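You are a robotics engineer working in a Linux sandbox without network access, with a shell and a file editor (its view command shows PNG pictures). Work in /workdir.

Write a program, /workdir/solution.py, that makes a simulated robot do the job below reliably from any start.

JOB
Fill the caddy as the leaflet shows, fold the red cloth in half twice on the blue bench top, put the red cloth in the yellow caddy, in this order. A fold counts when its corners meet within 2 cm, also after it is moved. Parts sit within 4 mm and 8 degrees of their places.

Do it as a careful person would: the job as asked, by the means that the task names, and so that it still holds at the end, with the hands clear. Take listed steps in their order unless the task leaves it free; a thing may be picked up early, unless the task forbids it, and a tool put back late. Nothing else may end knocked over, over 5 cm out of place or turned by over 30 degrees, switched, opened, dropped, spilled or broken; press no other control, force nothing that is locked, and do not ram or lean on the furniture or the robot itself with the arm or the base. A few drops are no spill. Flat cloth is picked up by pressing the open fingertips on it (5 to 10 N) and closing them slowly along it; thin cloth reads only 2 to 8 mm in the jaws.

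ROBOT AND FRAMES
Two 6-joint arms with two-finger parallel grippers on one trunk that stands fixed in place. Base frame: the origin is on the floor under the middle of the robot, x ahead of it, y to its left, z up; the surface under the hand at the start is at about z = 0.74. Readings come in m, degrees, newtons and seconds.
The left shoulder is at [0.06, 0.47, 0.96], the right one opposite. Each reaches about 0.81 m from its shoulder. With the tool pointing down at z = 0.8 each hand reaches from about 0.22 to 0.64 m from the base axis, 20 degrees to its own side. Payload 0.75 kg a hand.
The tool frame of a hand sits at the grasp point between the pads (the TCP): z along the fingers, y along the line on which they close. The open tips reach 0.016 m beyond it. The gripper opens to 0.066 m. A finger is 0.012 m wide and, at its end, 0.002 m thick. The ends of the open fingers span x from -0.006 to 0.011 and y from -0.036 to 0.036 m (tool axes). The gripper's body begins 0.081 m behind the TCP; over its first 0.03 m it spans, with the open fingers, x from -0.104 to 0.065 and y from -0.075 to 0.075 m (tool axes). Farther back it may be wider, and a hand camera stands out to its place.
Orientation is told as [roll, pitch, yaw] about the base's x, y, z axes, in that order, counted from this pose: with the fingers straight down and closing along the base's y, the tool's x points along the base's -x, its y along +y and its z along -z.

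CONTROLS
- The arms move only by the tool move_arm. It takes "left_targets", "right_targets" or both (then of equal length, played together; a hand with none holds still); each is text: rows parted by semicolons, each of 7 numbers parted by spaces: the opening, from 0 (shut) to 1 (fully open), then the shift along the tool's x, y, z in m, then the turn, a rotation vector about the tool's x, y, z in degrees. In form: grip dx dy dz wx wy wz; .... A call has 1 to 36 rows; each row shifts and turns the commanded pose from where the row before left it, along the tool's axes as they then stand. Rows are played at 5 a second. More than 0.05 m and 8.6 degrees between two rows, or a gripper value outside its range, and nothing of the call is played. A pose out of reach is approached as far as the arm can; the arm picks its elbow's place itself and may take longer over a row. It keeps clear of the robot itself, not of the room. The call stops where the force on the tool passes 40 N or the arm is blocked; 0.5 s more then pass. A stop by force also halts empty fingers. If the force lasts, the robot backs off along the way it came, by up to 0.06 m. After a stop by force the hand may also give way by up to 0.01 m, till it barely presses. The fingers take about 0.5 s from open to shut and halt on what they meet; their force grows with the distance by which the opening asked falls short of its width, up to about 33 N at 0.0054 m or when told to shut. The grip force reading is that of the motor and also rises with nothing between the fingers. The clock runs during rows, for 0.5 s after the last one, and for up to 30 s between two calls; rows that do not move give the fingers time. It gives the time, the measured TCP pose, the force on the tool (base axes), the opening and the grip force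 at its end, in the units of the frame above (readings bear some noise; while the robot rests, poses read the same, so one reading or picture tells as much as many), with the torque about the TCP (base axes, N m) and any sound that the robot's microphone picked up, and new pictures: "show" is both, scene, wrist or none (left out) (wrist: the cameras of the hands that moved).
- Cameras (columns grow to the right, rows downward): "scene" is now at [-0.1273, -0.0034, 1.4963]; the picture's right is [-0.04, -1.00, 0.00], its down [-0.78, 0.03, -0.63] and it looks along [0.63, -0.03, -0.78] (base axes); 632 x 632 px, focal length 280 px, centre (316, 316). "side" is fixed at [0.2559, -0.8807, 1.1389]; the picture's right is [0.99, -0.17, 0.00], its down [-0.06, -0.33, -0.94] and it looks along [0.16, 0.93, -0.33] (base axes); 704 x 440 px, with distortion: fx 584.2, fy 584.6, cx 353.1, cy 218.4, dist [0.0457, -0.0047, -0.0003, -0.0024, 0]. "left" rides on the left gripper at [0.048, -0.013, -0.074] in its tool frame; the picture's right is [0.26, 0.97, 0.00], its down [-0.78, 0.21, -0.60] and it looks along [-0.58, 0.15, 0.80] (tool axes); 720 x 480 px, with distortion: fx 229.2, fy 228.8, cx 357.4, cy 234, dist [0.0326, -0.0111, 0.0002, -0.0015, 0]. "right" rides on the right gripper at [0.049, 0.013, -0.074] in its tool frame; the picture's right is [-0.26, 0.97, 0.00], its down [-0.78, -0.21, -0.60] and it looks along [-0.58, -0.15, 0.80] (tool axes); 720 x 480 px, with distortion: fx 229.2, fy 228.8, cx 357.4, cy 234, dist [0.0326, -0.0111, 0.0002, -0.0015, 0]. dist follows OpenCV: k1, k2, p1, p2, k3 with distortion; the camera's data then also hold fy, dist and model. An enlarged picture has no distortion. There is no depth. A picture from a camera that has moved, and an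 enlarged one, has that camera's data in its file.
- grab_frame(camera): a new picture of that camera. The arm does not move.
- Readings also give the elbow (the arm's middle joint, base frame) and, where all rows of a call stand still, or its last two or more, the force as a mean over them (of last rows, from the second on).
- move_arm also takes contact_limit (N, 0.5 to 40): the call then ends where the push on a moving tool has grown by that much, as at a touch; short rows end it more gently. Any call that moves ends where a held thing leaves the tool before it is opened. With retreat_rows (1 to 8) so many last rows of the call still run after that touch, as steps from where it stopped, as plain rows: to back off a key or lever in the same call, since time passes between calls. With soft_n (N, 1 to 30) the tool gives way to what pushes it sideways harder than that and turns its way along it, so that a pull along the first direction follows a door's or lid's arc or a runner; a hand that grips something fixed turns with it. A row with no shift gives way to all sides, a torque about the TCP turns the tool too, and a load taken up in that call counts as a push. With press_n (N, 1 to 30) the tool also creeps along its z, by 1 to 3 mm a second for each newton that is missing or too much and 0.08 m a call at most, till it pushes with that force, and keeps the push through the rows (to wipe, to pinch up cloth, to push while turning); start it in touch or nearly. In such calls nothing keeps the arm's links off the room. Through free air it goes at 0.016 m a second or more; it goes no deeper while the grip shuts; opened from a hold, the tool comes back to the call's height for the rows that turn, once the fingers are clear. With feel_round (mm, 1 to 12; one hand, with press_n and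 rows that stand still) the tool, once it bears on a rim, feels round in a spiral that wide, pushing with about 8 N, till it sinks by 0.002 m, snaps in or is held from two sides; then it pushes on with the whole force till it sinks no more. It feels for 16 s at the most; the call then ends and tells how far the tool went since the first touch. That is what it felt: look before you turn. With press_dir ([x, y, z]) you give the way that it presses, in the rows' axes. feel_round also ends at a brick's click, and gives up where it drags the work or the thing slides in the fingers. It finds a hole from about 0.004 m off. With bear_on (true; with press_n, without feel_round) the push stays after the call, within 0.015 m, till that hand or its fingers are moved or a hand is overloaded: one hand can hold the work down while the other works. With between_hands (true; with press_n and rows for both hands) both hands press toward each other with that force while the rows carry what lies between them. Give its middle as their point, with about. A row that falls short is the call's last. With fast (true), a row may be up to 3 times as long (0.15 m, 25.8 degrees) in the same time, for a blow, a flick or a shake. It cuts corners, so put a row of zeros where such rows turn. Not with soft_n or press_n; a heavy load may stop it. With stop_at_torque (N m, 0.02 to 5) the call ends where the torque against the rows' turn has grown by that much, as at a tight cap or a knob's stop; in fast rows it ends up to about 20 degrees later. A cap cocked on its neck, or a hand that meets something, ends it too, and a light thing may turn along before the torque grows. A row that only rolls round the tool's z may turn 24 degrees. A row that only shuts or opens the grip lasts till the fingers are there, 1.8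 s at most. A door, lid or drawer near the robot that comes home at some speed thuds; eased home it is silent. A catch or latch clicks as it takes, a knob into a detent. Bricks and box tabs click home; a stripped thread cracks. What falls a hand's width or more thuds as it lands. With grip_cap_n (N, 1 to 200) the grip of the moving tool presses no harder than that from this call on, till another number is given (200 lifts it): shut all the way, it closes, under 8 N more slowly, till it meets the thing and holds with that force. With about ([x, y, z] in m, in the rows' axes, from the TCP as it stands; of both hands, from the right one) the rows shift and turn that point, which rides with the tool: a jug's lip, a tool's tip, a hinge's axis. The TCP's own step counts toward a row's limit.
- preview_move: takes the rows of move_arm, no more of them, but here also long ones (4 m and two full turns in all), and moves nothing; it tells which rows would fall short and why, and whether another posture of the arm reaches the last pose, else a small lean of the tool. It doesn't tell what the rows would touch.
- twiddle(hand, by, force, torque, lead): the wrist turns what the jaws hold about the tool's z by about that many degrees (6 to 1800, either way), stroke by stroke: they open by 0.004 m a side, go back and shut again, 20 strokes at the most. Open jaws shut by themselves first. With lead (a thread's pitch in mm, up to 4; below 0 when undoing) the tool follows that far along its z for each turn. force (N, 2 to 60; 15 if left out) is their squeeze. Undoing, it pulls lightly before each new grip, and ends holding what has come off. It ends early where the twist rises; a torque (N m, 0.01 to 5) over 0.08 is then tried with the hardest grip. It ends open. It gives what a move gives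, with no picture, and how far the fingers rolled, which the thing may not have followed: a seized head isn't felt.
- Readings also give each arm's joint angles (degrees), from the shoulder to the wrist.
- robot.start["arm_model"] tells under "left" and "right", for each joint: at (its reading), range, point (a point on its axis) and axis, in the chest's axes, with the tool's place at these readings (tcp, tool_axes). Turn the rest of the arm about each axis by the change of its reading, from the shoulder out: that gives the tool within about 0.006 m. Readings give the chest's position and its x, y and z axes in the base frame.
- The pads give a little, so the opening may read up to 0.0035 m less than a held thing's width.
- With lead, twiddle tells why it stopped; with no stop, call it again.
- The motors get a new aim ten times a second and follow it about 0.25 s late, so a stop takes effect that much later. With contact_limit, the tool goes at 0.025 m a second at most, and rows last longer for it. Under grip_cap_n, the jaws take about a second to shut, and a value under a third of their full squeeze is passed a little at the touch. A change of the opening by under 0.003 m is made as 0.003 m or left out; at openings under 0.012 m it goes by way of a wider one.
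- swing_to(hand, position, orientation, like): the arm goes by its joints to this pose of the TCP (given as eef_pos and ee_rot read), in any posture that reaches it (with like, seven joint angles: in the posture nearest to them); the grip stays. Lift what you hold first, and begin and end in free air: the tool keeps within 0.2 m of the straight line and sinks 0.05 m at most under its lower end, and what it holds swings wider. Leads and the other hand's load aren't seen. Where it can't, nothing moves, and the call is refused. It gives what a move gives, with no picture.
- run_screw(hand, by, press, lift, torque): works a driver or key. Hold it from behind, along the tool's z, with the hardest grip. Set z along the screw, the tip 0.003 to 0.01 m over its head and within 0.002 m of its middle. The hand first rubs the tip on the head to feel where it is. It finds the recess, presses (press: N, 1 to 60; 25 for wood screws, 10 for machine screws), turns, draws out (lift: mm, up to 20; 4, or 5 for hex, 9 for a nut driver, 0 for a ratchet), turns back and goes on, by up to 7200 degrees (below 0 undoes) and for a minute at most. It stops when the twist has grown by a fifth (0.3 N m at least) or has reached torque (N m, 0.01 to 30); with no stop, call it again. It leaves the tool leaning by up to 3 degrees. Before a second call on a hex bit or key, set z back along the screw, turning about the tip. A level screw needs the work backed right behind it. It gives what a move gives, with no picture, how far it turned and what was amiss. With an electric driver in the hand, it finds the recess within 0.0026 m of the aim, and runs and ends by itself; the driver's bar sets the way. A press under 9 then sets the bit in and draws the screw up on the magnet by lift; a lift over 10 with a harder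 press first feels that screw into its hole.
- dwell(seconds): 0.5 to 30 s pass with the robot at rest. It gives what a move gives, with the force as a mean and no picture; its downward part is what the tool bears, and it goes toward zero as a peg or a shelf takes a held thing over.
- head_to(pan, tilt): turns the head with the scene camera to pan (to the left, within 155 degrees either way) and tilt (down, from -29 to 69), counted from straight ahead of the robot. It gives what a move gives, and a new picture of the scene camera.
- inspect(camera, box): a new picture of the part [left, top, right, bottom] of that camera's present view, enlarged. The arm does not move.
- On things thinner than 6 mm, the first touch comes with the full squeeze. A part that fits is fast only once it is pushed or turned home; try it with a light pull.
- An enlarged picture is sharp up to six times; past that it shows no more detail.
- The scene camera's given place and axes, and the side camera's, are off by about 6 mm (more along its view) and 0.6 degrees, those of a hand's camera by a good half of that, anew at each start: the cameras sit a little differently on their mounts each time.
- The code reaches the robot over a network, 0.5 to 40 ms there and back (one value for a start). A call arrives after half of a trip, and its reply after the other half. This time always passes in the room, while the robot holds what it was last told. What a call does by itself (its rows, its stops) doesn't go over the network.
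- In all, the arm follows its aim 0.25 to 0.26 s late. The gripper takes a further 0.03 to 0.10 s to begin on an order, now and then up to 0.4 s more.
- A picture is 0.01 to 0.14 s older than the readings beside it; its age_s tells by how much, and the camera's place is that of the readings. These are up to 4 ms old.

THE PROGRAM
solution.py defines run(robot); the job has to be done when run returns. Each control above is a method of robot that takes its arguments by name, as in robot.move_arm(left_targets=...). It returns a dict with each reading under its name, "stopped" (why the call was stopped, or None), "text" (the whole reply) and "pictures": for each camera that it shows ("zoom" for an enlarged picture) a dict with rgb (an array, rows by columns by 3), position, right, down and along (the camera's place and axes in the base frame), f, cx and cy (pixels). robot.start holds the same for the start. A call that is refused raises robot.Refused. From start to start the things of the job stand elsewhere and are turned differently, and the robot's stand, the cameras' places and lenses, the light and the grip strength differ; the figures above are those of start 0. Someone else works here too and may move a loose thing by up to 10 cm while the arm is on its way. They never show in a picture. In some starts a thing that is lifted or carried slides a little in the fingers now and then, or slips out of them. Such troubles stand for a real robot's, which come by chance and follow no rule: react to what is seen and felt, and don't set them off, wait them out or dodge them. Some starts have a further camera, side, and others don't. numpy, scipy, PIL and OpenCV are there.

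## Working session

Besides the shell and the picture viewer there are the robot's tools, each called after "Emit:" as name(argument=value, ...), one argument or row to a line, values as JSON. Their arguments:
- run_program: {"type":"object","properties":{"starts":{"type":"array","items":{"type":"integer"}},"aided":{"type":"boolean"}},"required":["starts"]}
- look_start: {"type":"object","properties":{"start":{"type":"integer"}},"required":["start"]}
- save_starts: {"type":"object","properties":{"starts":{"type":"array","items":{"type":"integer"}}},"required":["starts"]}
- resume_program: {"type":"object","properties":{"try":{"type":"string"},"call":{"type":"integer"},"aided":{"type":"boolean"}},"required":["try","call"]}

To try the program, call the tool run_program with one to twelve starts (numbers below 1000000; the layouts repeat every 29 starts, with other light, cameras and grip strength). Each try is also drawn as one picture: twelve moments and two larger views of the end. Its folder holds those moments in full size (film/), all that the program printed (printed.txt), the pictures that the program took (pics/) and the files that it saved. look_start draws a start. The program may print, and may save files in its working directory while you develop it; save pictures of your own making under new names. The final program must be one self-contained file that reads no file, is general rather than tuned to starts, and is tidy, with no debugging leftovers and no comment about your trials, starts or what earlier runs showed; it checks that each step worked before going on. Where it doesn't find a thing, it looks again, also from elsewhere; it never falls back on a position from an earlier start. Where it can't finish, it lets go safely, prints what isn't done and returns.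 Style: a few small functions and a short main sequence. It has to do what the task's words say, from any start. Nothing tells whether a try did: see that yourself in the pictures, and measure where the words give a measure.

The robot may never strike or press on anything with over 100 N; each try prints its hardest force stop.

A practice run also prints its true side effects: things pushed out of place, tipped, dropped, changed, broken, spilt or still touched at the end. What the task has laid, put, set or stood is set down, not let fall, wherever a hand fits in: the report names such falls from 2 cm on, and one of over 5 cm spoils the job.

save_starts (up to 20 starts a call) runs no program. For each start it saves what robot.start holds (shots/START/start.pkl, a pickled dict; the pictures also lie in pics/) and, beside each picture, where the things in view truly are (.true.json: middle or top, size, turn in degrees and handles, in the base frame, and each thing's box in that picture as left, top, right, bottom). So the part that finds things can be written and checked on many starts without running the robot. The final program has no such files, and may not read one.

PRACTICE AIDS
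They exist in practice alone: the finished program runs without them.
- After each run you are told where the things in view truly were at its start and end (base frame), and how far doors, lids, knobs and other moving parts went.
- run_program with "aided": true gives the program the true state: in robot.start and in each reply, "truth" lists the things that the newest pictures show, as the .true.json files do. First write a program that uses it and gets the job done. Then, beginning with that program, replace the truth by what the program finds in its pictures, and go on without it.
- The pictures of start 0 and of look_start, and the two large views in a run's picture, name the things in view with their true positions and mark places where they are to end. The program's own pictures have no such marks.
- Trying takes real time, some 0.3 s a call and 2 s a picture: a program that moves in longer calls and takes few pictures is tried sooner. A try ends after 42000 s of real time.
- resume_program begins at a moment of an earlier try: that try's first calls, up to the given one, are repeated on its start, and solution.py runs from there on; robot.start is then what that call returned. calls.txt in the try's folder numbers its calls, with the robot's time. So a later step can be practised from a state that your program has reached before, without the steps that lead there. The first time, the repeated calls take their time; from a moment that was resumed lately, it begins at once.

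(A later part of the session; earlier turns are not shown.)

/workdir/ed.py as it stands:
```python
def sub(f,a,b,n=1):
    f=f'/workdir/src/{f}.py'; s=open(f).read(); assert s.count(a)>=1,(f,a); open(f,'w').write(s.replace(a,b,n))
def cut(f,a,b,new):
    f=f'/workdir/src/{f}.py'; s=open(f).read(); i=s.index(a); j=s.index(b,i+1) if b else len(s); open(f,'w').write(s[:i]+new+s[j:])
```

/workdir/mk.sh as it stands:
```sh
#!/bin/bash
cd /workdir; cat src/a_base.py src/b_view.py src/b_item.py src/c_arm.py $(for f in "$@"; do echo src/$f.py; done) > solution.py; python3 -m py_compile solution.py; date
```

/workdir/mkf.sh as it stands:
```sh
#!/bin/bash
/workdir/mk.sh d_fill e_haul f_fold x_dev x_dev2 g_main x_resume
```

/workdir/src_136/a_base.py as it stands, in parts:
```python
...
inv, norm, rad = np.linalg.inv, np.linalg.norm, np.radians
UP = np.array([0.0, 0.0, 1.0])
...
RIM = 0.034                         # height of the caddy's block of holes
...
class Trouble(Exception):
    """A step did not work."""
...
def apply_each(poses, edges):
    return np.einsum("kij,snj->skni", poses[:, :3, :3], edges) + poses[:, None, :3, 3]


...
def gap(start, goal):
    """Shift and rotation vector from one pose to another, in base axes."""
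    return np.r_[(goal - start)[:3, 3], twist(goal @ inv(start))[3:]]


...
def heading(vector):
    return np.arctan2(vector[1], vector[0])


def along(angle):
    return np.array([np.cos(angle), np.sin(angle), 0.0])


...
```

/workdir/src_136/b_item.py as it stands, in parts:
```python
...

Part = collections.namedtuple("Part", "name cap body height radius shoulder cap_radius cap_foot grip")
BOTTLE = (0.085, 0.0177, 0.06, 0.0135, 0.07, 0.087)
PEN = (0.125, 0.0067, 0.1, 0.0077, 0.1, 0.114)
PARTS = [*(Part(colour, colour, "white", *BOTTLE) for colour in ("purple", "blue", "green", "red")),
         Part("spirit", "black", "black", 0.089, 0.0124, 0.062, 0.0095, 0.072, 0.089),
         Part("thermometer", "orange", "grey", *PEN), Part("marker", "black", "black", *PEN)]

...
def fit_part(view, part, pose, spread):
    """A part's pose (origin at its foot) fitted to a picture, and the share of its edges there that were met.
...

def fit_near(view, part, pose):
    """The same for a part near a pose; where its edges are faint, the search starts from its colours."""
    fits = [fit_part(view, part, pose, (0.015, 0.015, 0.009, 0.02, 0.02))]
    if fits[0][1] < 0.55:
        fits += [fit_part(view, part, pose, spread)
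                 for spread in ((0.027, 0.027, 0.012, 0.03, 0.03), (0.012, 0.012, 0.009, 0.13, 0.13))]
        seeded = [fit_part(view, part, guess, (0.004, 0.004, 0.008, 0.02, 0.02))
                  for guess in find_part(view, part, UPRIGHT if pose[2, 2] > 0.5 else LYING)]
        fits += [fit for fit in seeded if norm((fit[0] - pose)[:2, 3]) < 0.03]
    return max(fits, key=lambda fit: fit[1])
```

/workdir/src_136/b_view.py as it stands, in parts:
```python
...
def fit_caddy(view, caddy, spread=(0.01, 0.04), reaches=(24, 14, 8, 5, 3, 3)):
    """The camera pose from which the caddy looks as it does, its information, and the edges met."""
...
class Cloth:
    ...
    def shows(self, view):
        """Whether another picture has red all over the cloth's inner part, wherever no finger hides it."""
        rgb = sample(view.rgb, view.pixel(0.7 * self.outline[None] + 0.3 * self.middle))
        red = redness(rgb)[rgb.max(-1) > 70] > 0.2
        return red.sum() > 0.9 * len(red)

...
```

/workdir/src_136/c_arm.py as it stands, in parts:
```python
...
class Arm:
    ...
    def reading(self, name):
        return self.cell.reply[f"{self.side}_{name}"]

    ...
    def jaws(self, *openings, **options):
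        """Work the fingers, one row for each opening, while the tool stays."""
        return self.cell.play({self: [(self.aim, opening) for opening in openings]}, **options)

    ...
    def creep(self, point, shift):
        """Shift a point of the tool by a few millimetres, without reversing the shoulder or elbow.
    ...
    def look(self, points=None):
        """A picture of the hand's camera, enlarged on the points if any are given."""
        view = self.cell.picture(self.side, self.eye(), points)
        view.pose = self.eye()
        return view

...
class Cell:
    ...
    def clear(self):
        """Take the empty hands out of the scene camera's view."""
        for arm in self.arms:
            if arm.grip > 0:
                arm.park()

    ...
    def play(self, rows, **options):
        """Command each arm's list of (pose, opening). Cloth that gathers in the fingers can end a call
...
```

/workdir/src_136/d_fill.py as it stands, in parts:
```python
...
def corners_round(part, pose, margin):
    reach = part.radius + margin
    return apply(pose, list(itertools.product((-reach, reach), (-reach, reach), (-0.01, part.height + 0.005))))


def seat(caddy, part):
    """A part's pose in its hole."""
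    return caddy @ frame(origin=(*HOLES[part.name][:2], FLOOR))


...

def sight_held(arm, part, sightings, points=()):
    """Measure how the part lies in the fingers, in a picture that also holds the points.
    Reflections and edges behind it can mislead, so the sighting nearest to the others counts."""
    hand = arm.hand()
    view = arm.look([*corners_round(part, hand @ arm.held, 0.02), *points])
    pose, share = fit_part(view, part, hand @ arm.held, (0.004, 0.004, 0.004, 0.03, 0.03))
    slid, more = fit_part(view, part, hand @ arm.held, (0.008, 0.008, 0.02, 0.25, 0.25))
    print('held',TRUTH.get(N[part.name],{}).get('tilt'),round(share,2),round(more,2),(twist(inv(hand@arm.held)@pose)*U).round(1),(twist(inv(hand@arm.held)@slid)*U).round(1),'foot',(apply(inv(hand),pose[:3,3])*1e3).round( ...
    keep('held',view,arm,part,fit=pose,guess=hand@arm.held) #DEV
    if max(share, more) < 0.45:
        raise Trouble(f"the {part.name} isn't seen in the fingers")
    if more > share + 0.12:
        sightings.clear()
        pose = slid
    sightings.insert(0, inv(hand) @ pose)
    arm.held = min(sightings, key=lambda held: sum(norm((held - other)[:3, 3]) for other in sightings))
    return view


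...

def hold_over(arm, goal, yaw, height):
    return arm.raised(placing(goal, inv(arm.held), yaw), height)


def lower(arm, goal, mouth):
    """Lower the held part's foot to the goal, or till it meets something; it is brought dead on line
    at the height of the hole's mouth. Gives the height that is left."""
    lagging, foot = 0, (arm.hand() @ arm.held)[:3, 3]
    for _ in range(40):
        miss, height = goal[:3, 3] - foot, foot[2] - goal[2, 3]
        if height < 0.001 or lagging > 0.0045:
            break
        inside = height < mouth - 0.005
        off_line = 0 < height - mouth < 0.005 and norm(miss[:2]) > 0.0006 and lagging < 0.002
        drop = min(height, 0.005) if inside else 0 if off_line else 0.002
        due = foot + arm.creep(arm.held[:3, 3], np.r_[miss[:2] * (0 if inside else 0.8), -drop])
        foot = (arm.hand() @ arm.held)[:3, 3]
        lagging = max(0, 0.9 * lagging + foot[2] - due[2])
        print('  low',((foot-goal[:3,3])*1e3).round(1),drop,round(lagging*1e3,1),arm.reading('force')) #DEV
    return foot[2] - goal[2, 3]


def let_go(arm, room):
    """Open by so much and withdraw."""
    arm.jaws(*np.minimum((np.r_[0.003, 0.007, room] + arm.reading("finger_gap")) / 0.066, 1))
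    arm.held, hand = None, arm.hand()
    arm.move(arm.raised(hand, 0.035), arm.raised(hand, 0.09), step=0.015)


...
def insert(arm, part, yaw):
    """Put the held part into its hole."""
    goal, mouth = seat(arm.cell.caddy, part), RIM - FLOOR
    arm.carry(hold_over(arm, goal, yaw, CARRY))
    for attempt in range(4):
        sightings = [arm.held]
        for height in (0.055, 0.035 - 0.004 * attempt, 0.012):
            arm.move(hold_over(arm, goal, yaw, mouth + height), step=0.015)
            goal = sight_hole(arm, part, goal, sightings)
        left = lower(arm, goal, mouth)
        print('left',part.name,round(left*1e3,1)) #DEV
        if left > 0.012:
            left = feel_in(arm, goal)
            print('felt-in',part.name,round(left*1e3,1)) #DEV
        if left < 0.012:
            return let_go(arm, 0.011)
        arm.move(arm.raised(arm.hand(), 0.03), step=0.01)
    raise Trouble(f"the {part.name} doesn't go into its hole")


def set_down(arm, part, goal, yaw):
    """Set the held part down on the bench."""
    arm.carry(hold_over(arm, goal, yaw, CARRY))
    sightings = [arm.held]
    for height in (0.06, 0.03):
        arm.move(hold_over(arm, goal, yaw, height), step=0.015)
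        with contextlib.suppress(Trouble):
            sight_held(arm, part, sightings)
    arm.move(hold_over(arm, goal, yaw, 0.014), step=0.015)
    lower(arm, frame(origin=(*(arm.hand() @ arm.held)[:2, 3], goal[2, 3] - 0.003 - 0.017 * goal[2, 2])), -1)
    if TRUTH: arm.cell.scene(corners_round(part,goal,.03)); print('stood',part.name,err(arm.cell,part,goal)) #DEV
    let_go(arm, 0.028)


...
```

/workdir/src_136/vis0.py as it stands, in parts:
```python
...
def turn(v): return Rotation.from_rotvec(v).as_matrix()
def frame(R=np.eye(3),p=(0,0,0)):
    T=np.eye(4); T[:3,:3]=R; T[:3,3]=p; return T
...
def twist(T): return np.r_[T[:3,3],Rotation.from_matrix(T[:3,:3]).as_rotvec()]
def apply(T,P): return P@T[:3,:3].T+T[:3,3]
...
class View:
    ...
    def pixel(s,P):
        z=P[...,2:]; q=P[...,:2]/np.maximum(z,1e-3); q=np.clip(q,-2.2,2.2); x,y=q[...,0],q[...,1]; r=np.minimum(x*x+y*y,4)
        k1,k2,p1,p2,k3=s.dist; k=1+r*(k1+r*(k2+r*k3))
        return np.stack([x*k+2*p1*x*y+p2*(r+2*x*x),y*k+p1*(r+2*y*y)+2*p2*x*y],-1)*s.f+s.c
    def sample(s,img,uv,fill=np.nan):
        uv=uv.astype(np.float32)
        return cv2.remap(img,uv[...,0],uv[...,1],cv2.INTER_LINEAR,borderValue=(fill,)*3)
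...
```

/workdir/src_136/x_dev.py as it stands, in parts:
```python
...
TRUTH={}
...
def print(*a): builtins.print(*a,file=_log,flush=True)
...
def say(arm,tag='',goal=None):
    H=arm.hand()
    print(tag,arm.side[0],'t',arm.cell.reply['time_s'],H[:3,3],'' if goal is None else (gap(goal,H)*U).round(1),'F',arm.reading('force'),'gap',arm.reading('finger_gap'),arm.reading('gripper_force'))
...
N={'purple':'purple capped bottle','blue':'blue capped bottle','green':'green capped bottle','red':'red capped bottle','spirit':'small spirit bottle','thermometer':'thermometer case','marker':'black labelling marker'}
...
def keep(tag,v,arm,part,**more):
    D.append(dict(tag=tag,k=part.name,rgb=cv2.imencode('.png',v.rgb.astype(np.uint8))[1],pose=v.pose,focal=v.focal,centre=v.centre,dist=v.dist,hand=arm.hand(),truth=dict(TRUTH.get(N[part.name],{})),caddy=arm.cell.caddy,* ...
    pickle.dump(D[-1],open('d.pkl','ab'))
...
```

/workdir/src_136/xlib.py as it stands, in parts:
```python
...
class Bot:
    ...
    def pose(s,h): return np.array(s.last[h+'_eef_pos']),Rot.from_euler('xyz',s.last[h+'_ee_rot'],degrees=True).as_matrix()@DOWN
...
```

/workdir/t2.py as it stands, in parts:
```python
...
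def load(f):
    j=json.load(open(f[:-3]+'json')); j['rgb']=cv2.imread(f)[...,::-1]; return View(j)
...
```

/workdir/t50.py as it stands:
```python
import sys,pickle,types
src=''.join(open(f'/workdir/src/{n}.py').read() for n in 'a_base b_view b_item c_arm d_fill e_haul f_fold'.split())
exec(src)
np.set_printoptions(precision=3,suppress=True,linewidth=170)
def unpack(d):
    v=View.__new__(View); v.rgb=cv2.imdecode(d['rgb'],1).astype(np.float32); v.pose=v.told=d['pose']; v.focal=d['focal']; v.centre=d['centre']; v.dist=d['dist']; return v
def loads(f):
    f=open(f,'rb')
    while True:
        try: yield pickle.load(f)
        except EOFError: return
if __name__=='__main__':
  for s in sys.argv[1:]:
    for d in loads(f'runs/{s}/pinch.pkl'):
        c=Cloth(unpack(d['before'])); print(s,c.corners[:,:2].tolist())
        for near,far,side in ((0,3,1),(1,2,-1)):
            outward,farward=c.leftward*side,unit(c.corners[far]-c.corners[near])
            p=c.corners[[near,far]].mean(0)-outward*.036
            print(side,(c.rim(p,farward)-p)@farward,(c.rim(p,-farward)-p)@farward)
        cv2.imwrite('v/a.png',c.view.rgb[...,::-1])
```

View /workdir/v/a.png

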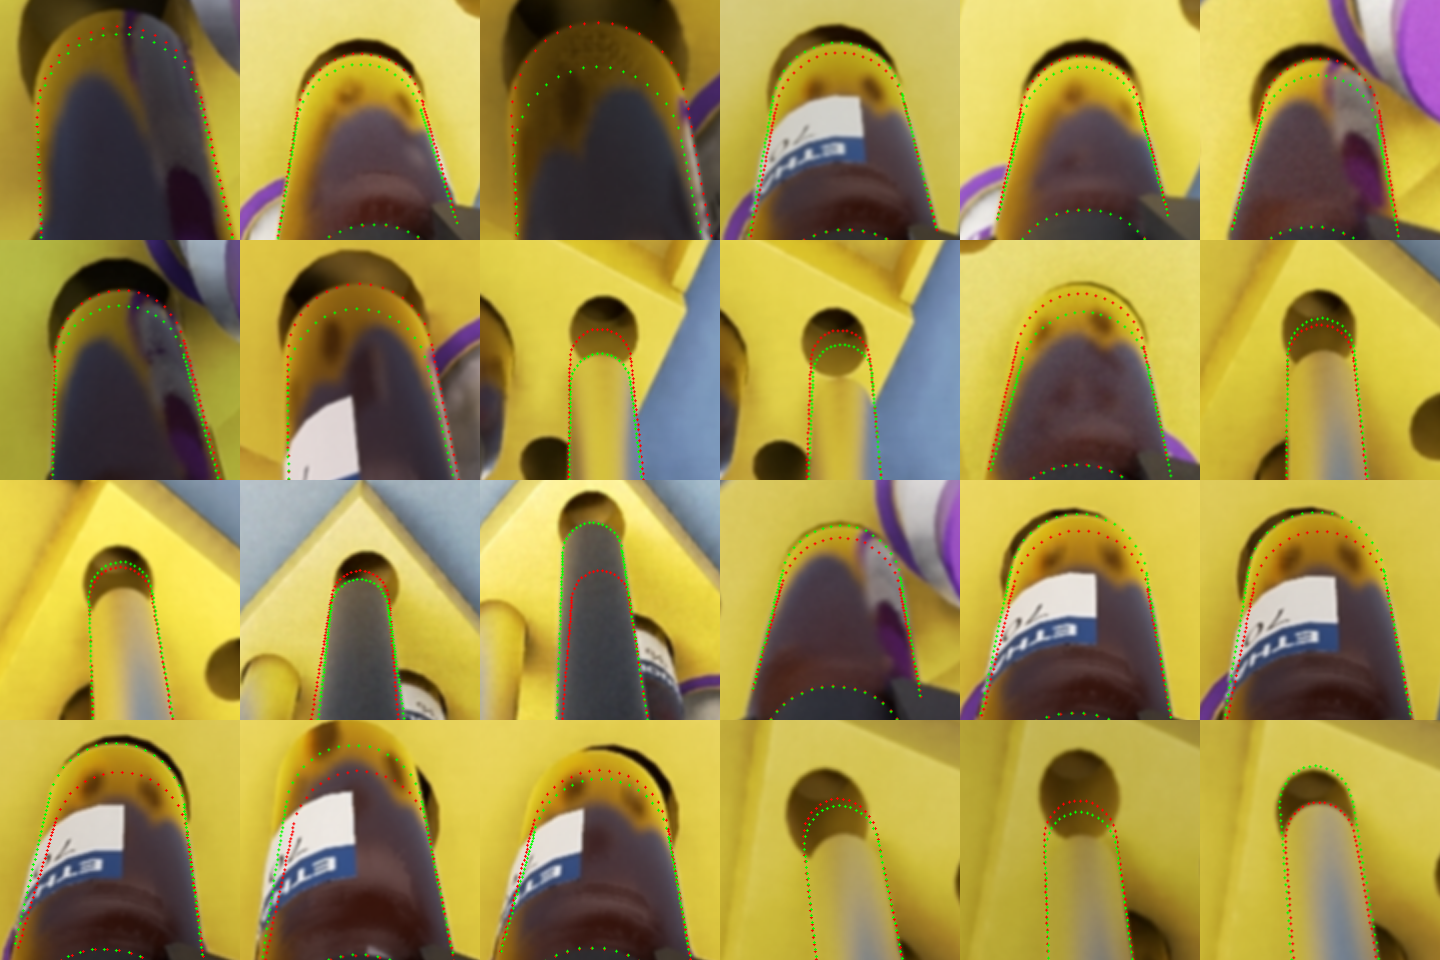

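```bash
cd /workdir && cat > t85.py <<'EOF'
from t50 import *
S=pickle.load(open('heldseq.pkl','rb'))
S=[s for s in S if s['k'] in ('spirit','thermometer')]
part_of={p.name:p for p in PARTS}
def fit_foot(view, part, pose):
    facing, leans = heading(apply(inv(pose), view.pose[:3, 3])), np.arange(-0.01, 0.01, 0.0002) / part.grip
    arc = [along(facing + angle) * part.radius + UP * 0.001 for angle in np.linspace(-0.7, 0.7, 15)]
    poses = np.array([pose @ frame(turn(along(facing - np.pi / 2) * lean), UP * part.grip) @ frame(origin=-UP * part.grip) for lean in leans])
    red = np.log(sample(view.rgb[..., 0] + 10, view.pixel(apply_each(poses, np.array([arc]))[0])))
    drops = np.nan_to_num(np.percentile(red[:-4] - red[4:], 20, axis=1))
    return poses[2 + drops.argmax()], drops.max(), leans[2+drops.argmax()]*part.grip
tiles=[]
for s in S:
    part=part_of[s['k']]; o=[]
    for d in s['seq']:
        v=unpack(d); p,sc,sh=fit_foot(v,part,d['fit']); f=apply(inv(d['hand']),p[:3,3]); e=apply(inv(d['hand']),v.pose[:3,3]); 
        o.append('%.2f %+4.1f x%5.1f'%(sc,sh*1e3,((f-e)[0]/(f-e)[2])*180))
    print(s['n'][:3],s['n'][9:],s['k'][:2],'%4.1f'%s['left'],' | '.join(o))
EOF
python3 t85.py
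```

```text
121 188 sp 28.0 0.21 +0.2 x-54.9 | 0.25 +0.0 x-55.0 | 0.46 +0.2 x-54.7
121 188 th  2.2 0.23 +0.2 x  9.2 | 0.08 +4.2 x 12.9 | 0.67 +0.0 x  9.3
121 201 sp -0.0 0.38 -5.2 x-57.8 | 0.70 +0.2 x-48.9 | 0.53 +0.0 x-48.9
121 201 th  0.9 0.26 +9.2 x-36.6 | 0.31 +3.6 x-42.0 | 0.47 +0.0 x-45.0
121 203 sp -0.1 0.26 +0.2 x-53.4 | 0.22 +0.0 x-53.6 | 0.52 +0.0 x-53.6
121 203 th  1.4 0.12 +0.6 x-43.7 | 0.25 +0.2 x-44.1 | 1.02 +0.4 x-43.7
121 204 sp  0.1 0.10 +8.8 x-39.7 | 0.25 +0.0 x-49.1 | 0.73 +0.0 x-49.0
121 204 th  1.4 0.25 +6.0 x-39.6 | 0.29 +0.0 x-44.8 | 0.81 +0.2 x-44.4
121 209 sp  0.1 0.08 +0.0 x-50.9 | 0.11 -0.2 x-51.2 | 0.59 +0.0 x-50.8
121 209 th  2.5 0.00 +6.2 x 19.5 | 0.22 +0.4 x 14.1 | 0.99 +0.0 x 13.8
121 212 sp -0.1 0.07 +7.0 x-46.1 | 0.14 +0.0 x-53.4 | 0.48 +0.0 x-53.1
121 212 th  1.1 0.01 +3.0 x  4.6 | 0.11 +0.4 x  2.2 | 0.53 +0.0 x  2.1
121 213 sp 26.3 0.18 +2.4 x-55.3 | 0.61 +0.2 x-54.8 | 0.51 -0.2 x-55.3
121 213 th  1.7 0.16 +7.8 x-41.4 | 0.28 +0.4 x-48.0 | 0.89 +0.4 x-47.6
121 214 sp  0.4 0.07 +0.0 x-55.9 | 0.15 +0.0 x-55.9 | 0.42 -0.2 x-55.9
121 214 th  4.1 0.05 +4.2 x-46.6 | 0.21 +0.0 x-50.1 | 0.31 -0.2 x-50.2
121 216 sp  0.9 0.03 +8.8 x  3.3 | 0.17 +2.8 x -4.0 | 0.37 +0.2 x -3.8
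121 216 th 18.7 0.05 +9.4 x -9.0 | 0.32 +0.2 x-17.8 | 0.40 +0.0 x-18.0
121 223 sp -0.4 0.39 -9.0 x-64.7 | 0.40 -9.0 x-64.7 | 0.85 -2.6 x-54.5
121 223 th  2.6 0.12 +9.0 x-43.8 | 0.26 +0.0 x-51.9 | 0.66 +0.2 x-51.5
121 224 sp -0.5 0.08 +8.8 x-43.1 | 0.21 +0.0 x-51.7 | 0.72 +0.0 x-51.6
121 224 th  2.4 0.05 +9.2 x -5.7 | 0.15 +0.0 x-14.2 | 0.36 +0.0 x-14.1
121 225 sp  0.2 0.18 +8.4 x-47.7 | 0.15 +4.6 x-51.7 | 0.20 -0.4 x-57.0
121 225 th  4.5 0.25 +7.8 x-42.6 | 0.22 +5.8 x-45.0 | 0.74 +0.0 x-50.5
134 236 sp  0.1 0.01 +9.4 x 10.5 | 0.14 +0.0 x  0.7 | 0.36 +0.2 x  0.9
134 236 th  1.0 0.07 +9.4 x-37.6 | 0.13 +4.4 x-41.8 | 0.34 -0.2 x-46.1
134 240 sp -0.3 0.17 +0.2 x-49.9 | 0.39 +0.0 x-50.2 | 0.85 +0.2 x-49.9
134 240 th 29.8 0.27 +0.2 x-47.0 | 0.22 +0.2 x-46.9 | 1.13 +0.2 x-46.9
134 240 th  0.9 0.01 +4.0 x-44.9 | 0.11 +3.8 x-50.0 | 0.40 -0.2 x-53.7
134 241 sp  0.6 0.08 -0.2 x-54.7 | 0.17 +4.2 x-49.8 | 0.48 -0.2 x-54.4
134 241 th  2.7 0.01 +4.2 x  6.4 | 0.10 +0.4 x  2.9 | 0.54 +0.0 x  2.5
134 242 sp -0.2 0.25 -0.2 x-56.4 | 0.53 +0.0 x-56.3 | 0.92 +0.4 x-55.8
134 242 th  1.4 0.13 +6.4 x-44.7 | 0.31 +0.2 x-50.2 | 0.98 +0.2 x-50.1
134 243 sp -0.5 0.05 +9.2 x-45.7 | 0.12 +2.0 x-54.0 | 0.40 -0.2 x-54.1
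134 243 th  3.4 0.03 +3.0 x-46.5 | 0.17 +0.0 x-49.7 | 0.16 +0.0 x-49.6
134 244 sp  0.5 0.30 +0.0 x-48.6 | 0.34 +0.0 x-48.6 | 0.97 +2.4 x-48.3
134 244 th  3.4 0.06 +9.2 x  6.3 | 0.08 +0.0 x -2.2 | 0.36 +0.0 x -2.2
134 245 sp  1.0 0.01 +8.6 x -8.4 | 0.03 +9.0 x -7.7 | 0.31 +0.2 x-14.3
134 245 th  0.9 0.06 +7.0 x-22.0 | 0.16 +0.6 x-27.5 | 0.40 +0.2 x-27.7
134 246 sp 27.4 0.17 +0.0 x-56.5 | 0.26 +0.0 x-56.4 | 0.47 +0.0 x-56.3
134 246 th  1.4 0.21 +0.0 x  4.5 | 0.10 +5.0 x  9.0 | 0.88 +0.0 x  4.6
134 247 sp -0.4 0.10 +6.2 x-46.6 | 0.31 +0.0 x-52.9 | 0.73 +0.2 x-52.6
134 247 th  0.9 -0.00 +9.4 x 17.7 | 0.04 +6.8 x 15.5 | 0.40 +0.0 x  9.4
134 248 sp -0.1 0.11 +2.2 x-52.7 | 0.78 +0.2 x-52.2 | 0.67 +0.2 x-52.1
134 248 th  0.9 0.18 +0.2 x -8.1 | 0.18 +0.4 x -7.8 | 0.58 +0.2 x -7.8
134 249 sp -0.6 0.03 +7.6 x-24.4 | 0.19 +0.4 x-32.0 | 0.72 +0.2 x-31.9
134 249 th  1.8 0.10 +5.6 x-45.6 | 0.31 +0.2 x-50.6 | 1.11 +0.2 x-50.4
134 250 sp  0.8 0.37 -9.0 x-64.3 | 0.32 -9.2 x-64.4 | 0.31 +0.0 x-54.3
134 250 th  2.2 0.10 +9.4 x-41.4 | 0.14 +2.8 x-47.2 | 0.82 -1.8 x-49.6
136 240 sp -0.6 0.22 +0.0 x-52.5 | 0.28 +0.0 x-52.4 | 0.79 +0.0 x-52.3
136 240 th  1.4 0.10 +3.4 x-40.8 | 0.64 +0.2 x-43.8 | 1.11 +0.2 x-43.7
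136 243 sp  0.4 0.05 +8.2 x-47.6 | 0.19 +1.8 x-54.4 | 0.36 +0.0 x-54.3
136 243 th  2.7 0.06 +8.4 x-39.1 | 0.19 +0.0 x-47.1 | 0.21 +1.6 x-47.0
136 251 sp 27.6 0.08 +8.8 x-44.7 | 0.17 +4.4 x-49.3 | 0.40 +0.0 x-54.0
136 251 th  2.5 0.01 +1.8 x 11.9 | 0.10 +2.8 x 12.8 | 0.59 +0.0 x 10.3
136 252 sp -0.7 0.46 -8.6 x-57.1 | 0.46 -8.8 x-57.2 | 0.91 +0.2 x-47.5
136 252 th  0.8 0.07 +6.4 x-45.6 | 0.35 +0.0 x-51.2 | 1.09 +0.2 x-50.9
136 253 sp -0.4 0.08 +0.0 x-55.1 | 0.19 +0.0 x-54.9 | 0.57 +0.0 x-54.8
136 253 th  1.6 0.06 +8.4 x-11.4 | 0.07 +0.4 x-18.3 | 0.34 -0.2 x-18.6
136 254 sp 27.4 0.08 +9.4 x-48.7 | 0.22 +5.6 x-52.6 | 0.57 +0.0 x-58.3
136 254 th  2.5 0.06 +9.4 x-43.7 | 0.29 +0.0 x-52.3 | 1.13 +0.0 x-52.2
136 255 sp  0.2 0.23 +0.0 x-48.4 | 0.64 -0.2 x-48.5 | 1.22 +0.2 x-48.0
136 255 th  2.4 0.22 +4.6 x-37.8 | 0.60 +0.0 x-42.1 | 1.00 -0.2 x-42.1
136 256 sp  0.7 0.02 +7.6 x-12.6 | -0.00 +8.6 x-11.6 | 0.24 +0.0 x-20.2
136 256 th  2.0 0.10 +9.4 x-38.9 | 0.25 +0.0 x-47.1 | 0.52 +0.0 x-47.1
136 257 sp -0.2 0.32 +0.0 x-56.9 | 0.29 +0.0 x-56.8 | 0.57 +0.0 x-56.8
136 257 th  1.6 0.30 +0.0 x-50.0 | 0.34 +0.0 x-50.0 | 0.95 +0.2 x-49.8
136 258 sp  0.1 0.01 +8.4 x-12.8 | 0.09 -0.2 x-21.2 | 0.09 +0.2 x-20.8
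136 258 th 30.0 0.05 +6.4 x-14.4 | 0.06 +9.4 x-11.9 | 0.47 -0.2 x-20.1
136 258 th 28.9 0.07 +9.2 x-17.6 | 0.46 -4.8 x-25.6 | 0.25 -7.4 x-25.9
136 258 th 28.9 0.05 +8.6 x-17.6 | 0.14 +8.8 x-17.7 | 0.13 +0.4 x-25.3
136 258 th 12.1 0.04 +4.0 x-24.1 | 0.21 +0.0 x-28.1 | 0.47 -0.2 x-28.1
136 259 sp -0.2 0.40 -8.0 x-57.1 | 0.31 -8.0 x-56.8 | 0.46 +0.2 x-48.0
136 259 th  1.2 0.23 +8.6 x-34.9 | 0.28 +4.6 x-38.4 | 0.72 -1.8 x-42.2
136 260 sp  0.0 0.12 +5.6 x-44.7 | 0.18 -0.2 x-50.5 | 0.42 +0.0 x-50.3
136 260 th  3.4 0.05 +9.4 x -4.1 | 0.10 +0.2 x-12.1 | 0.73 +0.2 x-11.4
137 261 sp  0.8 0.16 +0.2 x-38.6 | 0.47 +0.0 x-38.7 | 0.68 +0.2 x-38.4
137 261 th  1.1 0.06 +3.8 x-44.8 | 0.26 +0.2 x-48.0 | 0.77 +0.4 x-47.6
137 262 sp  0.0 0.17 +6.8 x-45.0 | 0.33 +0.0 x-52.4 | 0.81 +0.2 x-52.1
137 262 th  2.0 0.24 +5.4 x-39.5 | 0.33 +0.0 x-44.5 | 1.10 +0.2 x-44.1
137 263 sp  0.6 0.30 -9.0 x-61.4 | 0.28 -9.0 x-61.4 | 0.58 -0.2 x-51.7
137 263 th  4.5 -0.00 +7.8 x -0.6 | 0.18 +0.0 x -7.4 | 0.41 +0.0 x -7.5
137 264 sp  0.6 0.17 +1.6 x-53.9 | 0.12 +3.6 x-53.6 | 0.07 +1.8 x-54.2
137 264 th  1.7 0.12 +6.2 x-41.0 | 0.25 +4.4 x-42.7 | 0.64 +0.0 x-46.6
137 266 sp  0.7 0.11 -0.2 x-54.4 | 0.19 -0.2 x-54.5 | 0.60 +0.0 x-54.0
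137 266 th 31.1 0.02 +9.4 x  0.4 | 0.07 +8.8 x -0.1 | 0.45 +0.0 x -8.0
137 266 th 28.5 0.00 +2.2 x-10.3 | 0.06 +7.4 x -5.9 | 0.32 -3.2 x-16.6
137 266 th 30.4 0.31 -6.4 x-21.9 | 0.07 +1.4 x-16.7 | 0.38 -0.4 x-21.9
137 266 th  2.2 0.05 +7.8 x-11.3 | 0.27 +0.2 x-18.4 | 0.37 -0.2 x-18.7
137 267 sp -0.0 0.08 +0.0 x-53.0 | 0.12 -0.2 x-52.9 | 0.61 +0.2 x-52.6
137 267 th  3.0 0.16 +7.4 x-37.9 | 0.19 +4.6 x-41.5 | 0.88 +0.0 x-45.9
137 268 sp  0.1 0.16 +0.0 x-53.4 | 0.22 +0.0 x-53.3 | 0.41 -0.2 x-53.5
137 268 th  2.1 0.20 -0.4 x -8.1 | 0.05 +6.0 x -2.4 | 0.80 +0.0 x -7.6
137 269 sp 28.6 0.22 +2.8 x-52.8 | 0.89 +3.0 x-52.5 | 0.11 +0.0 x-53.4
137 269 sp -1.0 0.26 +2.2 x-51.7 | 0.94 +0.2 x-51.5 | 0.73 +0.2 x-51.4
137 269 th  0.9 0.14 +5.6 x-41.8 | 0.88 +0.2 x-46.3 | 0.36 -0.2 x-46.5
137 270 sp -0.4 0.15 +7.4 x-48.1 | 0.15 +4.0 x-51.6 | 0.28 -0.2 x-55.9
137 270 th  0.9 0.01 +6.2 x  3.7 | 0.04 +1.8 x -0.2 | 0.46 +0.0 x -1.7
137 271 sp 29.5 0.03 +6.6 x-51.4 | 0.55 +0.2 x-57.3 | 0.78 +0.2 x-57.2
137 272 sp 27.3 0.06 +2.8 x-55.8 | 0.16 +4.0 x-55.8 | 0.04 -0.2 x-55.8
137 272 sp 27.8 0.10 +3.6 x-53.0 | 0.39 +3.6 x-52.8 | 0.00 -0.2 x-53.1
137 272 sp 27.7 0.07 +4.0 x-55.2 | -0.00 +9.0 x-51.4 | 0.19 +5.0 x-55.2
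137 272 sp 27.8 0.00 -5.8 x-67.2 | 0.00 -7.8 x-67.4 | -0.00 -9.6 x-70.1
137 272 sp 26.5 0.05 +3.6 x-55.9 | 0.11 +5.4 x-55.7 | 0.00 -0.4 x-56.1
137 272 th  3.4 0.04 +6.8 x-44.3 | 0.23 +0.0 x-50.4 | 0.19 -0.2 x-50.4
137 273 sp -0.8 0.23 +5.0 x-44.0 | 0.26 +3.0 x-46.1 | 0.96 +0.2 x-48.9
137 273 th 30.5 0.06 +7.2 x 16.0 | 0.05 +1.6 x 10.7 | 0.32 -2.8 x  5.5
137 273 th 31.0 0.27 -5.4 x  0.4 | 0.06 +1.6 x  5.7 | 0.28 -8.0 x  0.4
137 273 th 30.1 0.19 -6.4 x -5.5 | 0.05 -1.0 x -1.4 | 0.09 -4.8 x -5.3
137 273 th  2.1 0.06 +8.8 x  7.5 | 0.21 -0.2 x -1.1 | 0.39 +0.0 x -0.7
```

```bash
cd /workdir && cp -r src src_137 && cat > p7.py <<'EOF'
from ed import *
sub('b_item','''cap_radius cap_foot grip")''','''cap_radius cap_foot grip shiny", defaults=[False])''')
sub('b_item','''0.0095, 0.072, 0.089),''','''0.0095, 0.072, 0.089, shiny=True),''')
sub('b_item','''"grey", *PEN)''','''"grey", *PEN, shiny=True)''')
sub('b_item','''def fit_near(''','''def fit_foot(view, part, pose):
    """A shiny part mirrors what is under it, so its foot shows well only against a dark hole.
    Gives the pose, leaned about the grip, whose foot lies on such an edge, and how clear that is."""
    facing = heading(apply(inv(pose), view.pose[:3, 3]))
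    arc = [along(facing + angle) * part.radius + UP * 0.001 for angle in np.linspace(-0.7, 0.7, 15)]
    poses = np.array([pose @ frame(turn(along(facing - np.pi / 2) * lean), UP * part.grip) @ frame(origin=-UP * part.grip)
                      for lean in np.arange(-0.076, 0.066, 0.002)])
    red = np.log(sample(view.rgb[..., 0] + 10, view.pixel(apply_each(poses, np.array([arc]))[0])))
    drops = np.nan_to_num(np.percentile(red[:-4] - red[4:], 20, axis=1))
    return poses[2 + drops.argmax()], drops.max()


def fit_near(''')
cut('d_fill','def sight_held(','def hold_over(','''def sight_held(arm, part, sightings, hole=()):
    """Measure how the part lies in the fingers, in a picture that also holds the points round its hole.
    Reflections and edges behind it can mislead, so of the weighted sightings the one nearest to the others counts."""
    hand, weight = arm.hand(), 1
    view = arm.look([*corners_round(part, hand @ arm.held, 0.02), *hole])
    pose, share = fit_part(view, part, hand @ arm.held, (0.004, 0.004, 0.004, 0.03, 0.03))
    slid, more = fit_part(view, part, hand @ arm.held, (0.008, 0.008, 0.02, 0.25, 0.25))
    print('held',TRUTH.get(N[part.name],{}).get('tilt'),round(share,2),round(more,2),(twist(inv(hand@arm.held)@pose)*U).round(1),(twist(inv(hand@arm.held)@slid)*U).round(1),'foot',(apply(inv(hand),pose[:3,3])*1e3).round(1),'cap',(apply(inv(hand)@pose,UP*part.grip)*1e3).round(1)) #DEV
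    if max(share, more) < 0.45:
        raise Trouble(f"the {part.name} isn't seen in the fingers")
    if more > share + 0.12:
        sightings.clear()
        pose = slid
    leaning, clearness = fit_foot(view, part, pose)
    if part.shiny and len(hole) and clearness > 0.15:
        print('  foot',round(clearness,2),((leaning-pose)[:3,3]*1e3).round(1)) #DEV
        pose, weight = leaning, (clearness / 0.085) ** 2
    keep('held',view,arm,part,fit=pose,guess=hand@arm.held) #DEV
    sightings.insert(0, (inv(hand) @ pose, weight))
    arm.held = min((held for held, _ in sightings),
                   key=lambda held: sum(weight * norm((held - other)[:3, 3]) for other, weight in sightings))
    return view


def sight_hole(arm, part, goal, sightings):
    """Look at the held part over the caddy. Gives its seat as the arm would go to it, if enough of the caddy shows."""
    caddy = arm.cell.caddy
    view = sight_held(arm, part, sightings, corners_round(part, seat(caddy, part), 0.04)[::2] + UP * RIM)
    eye, _, met = fit_caddy(view, caddy)
    print('hole',met.sum(),(gap(view.pose,eye)*U).round(1),((seat(view.pose @ inv(eye) @ caddy, part)-goal)[:3,3]*1e3).round(1)) #DEV
    return seat(view.pose @ inv(eye) @ caddy, part) if met.sum() >= 20 else goal


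''')
sub('d_fill','sightings = [arm.held]','sightings = [(arm.held, 1)]',2)
EOF
python3 p7.py
```

```text
(no output)
```

```bash
cd /workdir && cat > p8.py <<'EOF'
from ed import *
cut('d_fill','def lower(','def let_go(','''def lower(arm, goal, mouth):
    """Lower the held part's foot to the goal, or till it meets something; it is brought dead on line
    at the height of the hole's mouth. Gives the height that is left, and the aim at which it barely touched."""
    lagging, foot, light = 0, (arm.hand() @ arm.held)[:3, 3], arm.aim
    for _ in range(40):
        miss, height = goal[:3, 3] - foot, foot[2] - goal[2, 3]
        if height < 0.001 or lagging > 0.0045:
            break
        inside = height < mouth - 0.005
        off_line = 0 < height - mouth < 0.005 and norm(miss[:2]) > 0.0006 and lagging < 0.002
        drop = min(height, 0.005) if inside else 0 if off_line else 0.002
        due = foot + arm.creep(arm.held[:3, 3], np.r_[miss[:2] * (0 if inside else 0.8), -drop])
        foot, light = (arm.hand() @ arm.held)[:3, 3], arm.aim if lagging < 0.0018 else light
        lagging = max(0, 0.9 * lagging + foot[2] - due[2])
        print('  low',((foot-goal[:3,3])*1e3).round(1),drop,round(lagging*1e3,1),arm.reading('force')) #DEV
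    return foot[2] - goal[2, 3], light


''')
sub('d_fill','left = lower(arm, goal, mouth)','left, _ = lower(arm, goal, mouth)')
sub('d_fill','''    lower(arm, frame(origin=(*(arm.hand() @ arm.held)[:2, 3], goal[2, 3] - 0.003 - 0.017 * goal[2, 2])), -1)
''','''    _, light = lower(arm, frame(origin=(*(arm.hand() @ arm.held)[:2, 3], goal[2, 3] - 0.003 - 0.017 * goal[2, 2])), -1)
    H0=arm.hand() #DEV
    arm.cell.play({arm: [(light, arm.grip)]})
    say(arm,'eased',H0) #DEV
''')
sub('d_fill','''    arm.jaws(*np.minimum((np.r_[0.003, 0.007, room]''','''    H0=arm.hand() #DEV
    arm.jaws(*np.minimum((np.r_[0.003, 0.007, room]''')
sub('d_fill','''    arm.held, hand = None, arm.hand()
''','''    say(arm,'opened',H0) #DEV
    arm.held, hand = None, arm.hand()
''')
EOF
python3 p8.py && ./mkf.sh; ls shots | head -40; ls shots/4/pics
```

```text
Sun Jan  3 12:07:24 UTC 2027
0
1
10
11
12
13
14
15
16
17
18
19
2
20
21
22
227
23
236
238
24
25
26
27
28
29
3
30
31
32
33
34
35
36
37
38
39
4
43
5
000_left.json
000_left.png
000_left.true.json
000_right.json
000_right.png
000_right.true.json
000_scene.json
000_scene.png
000_scene.true.json
000_side.json
000_side.png
000_side.true.json
```

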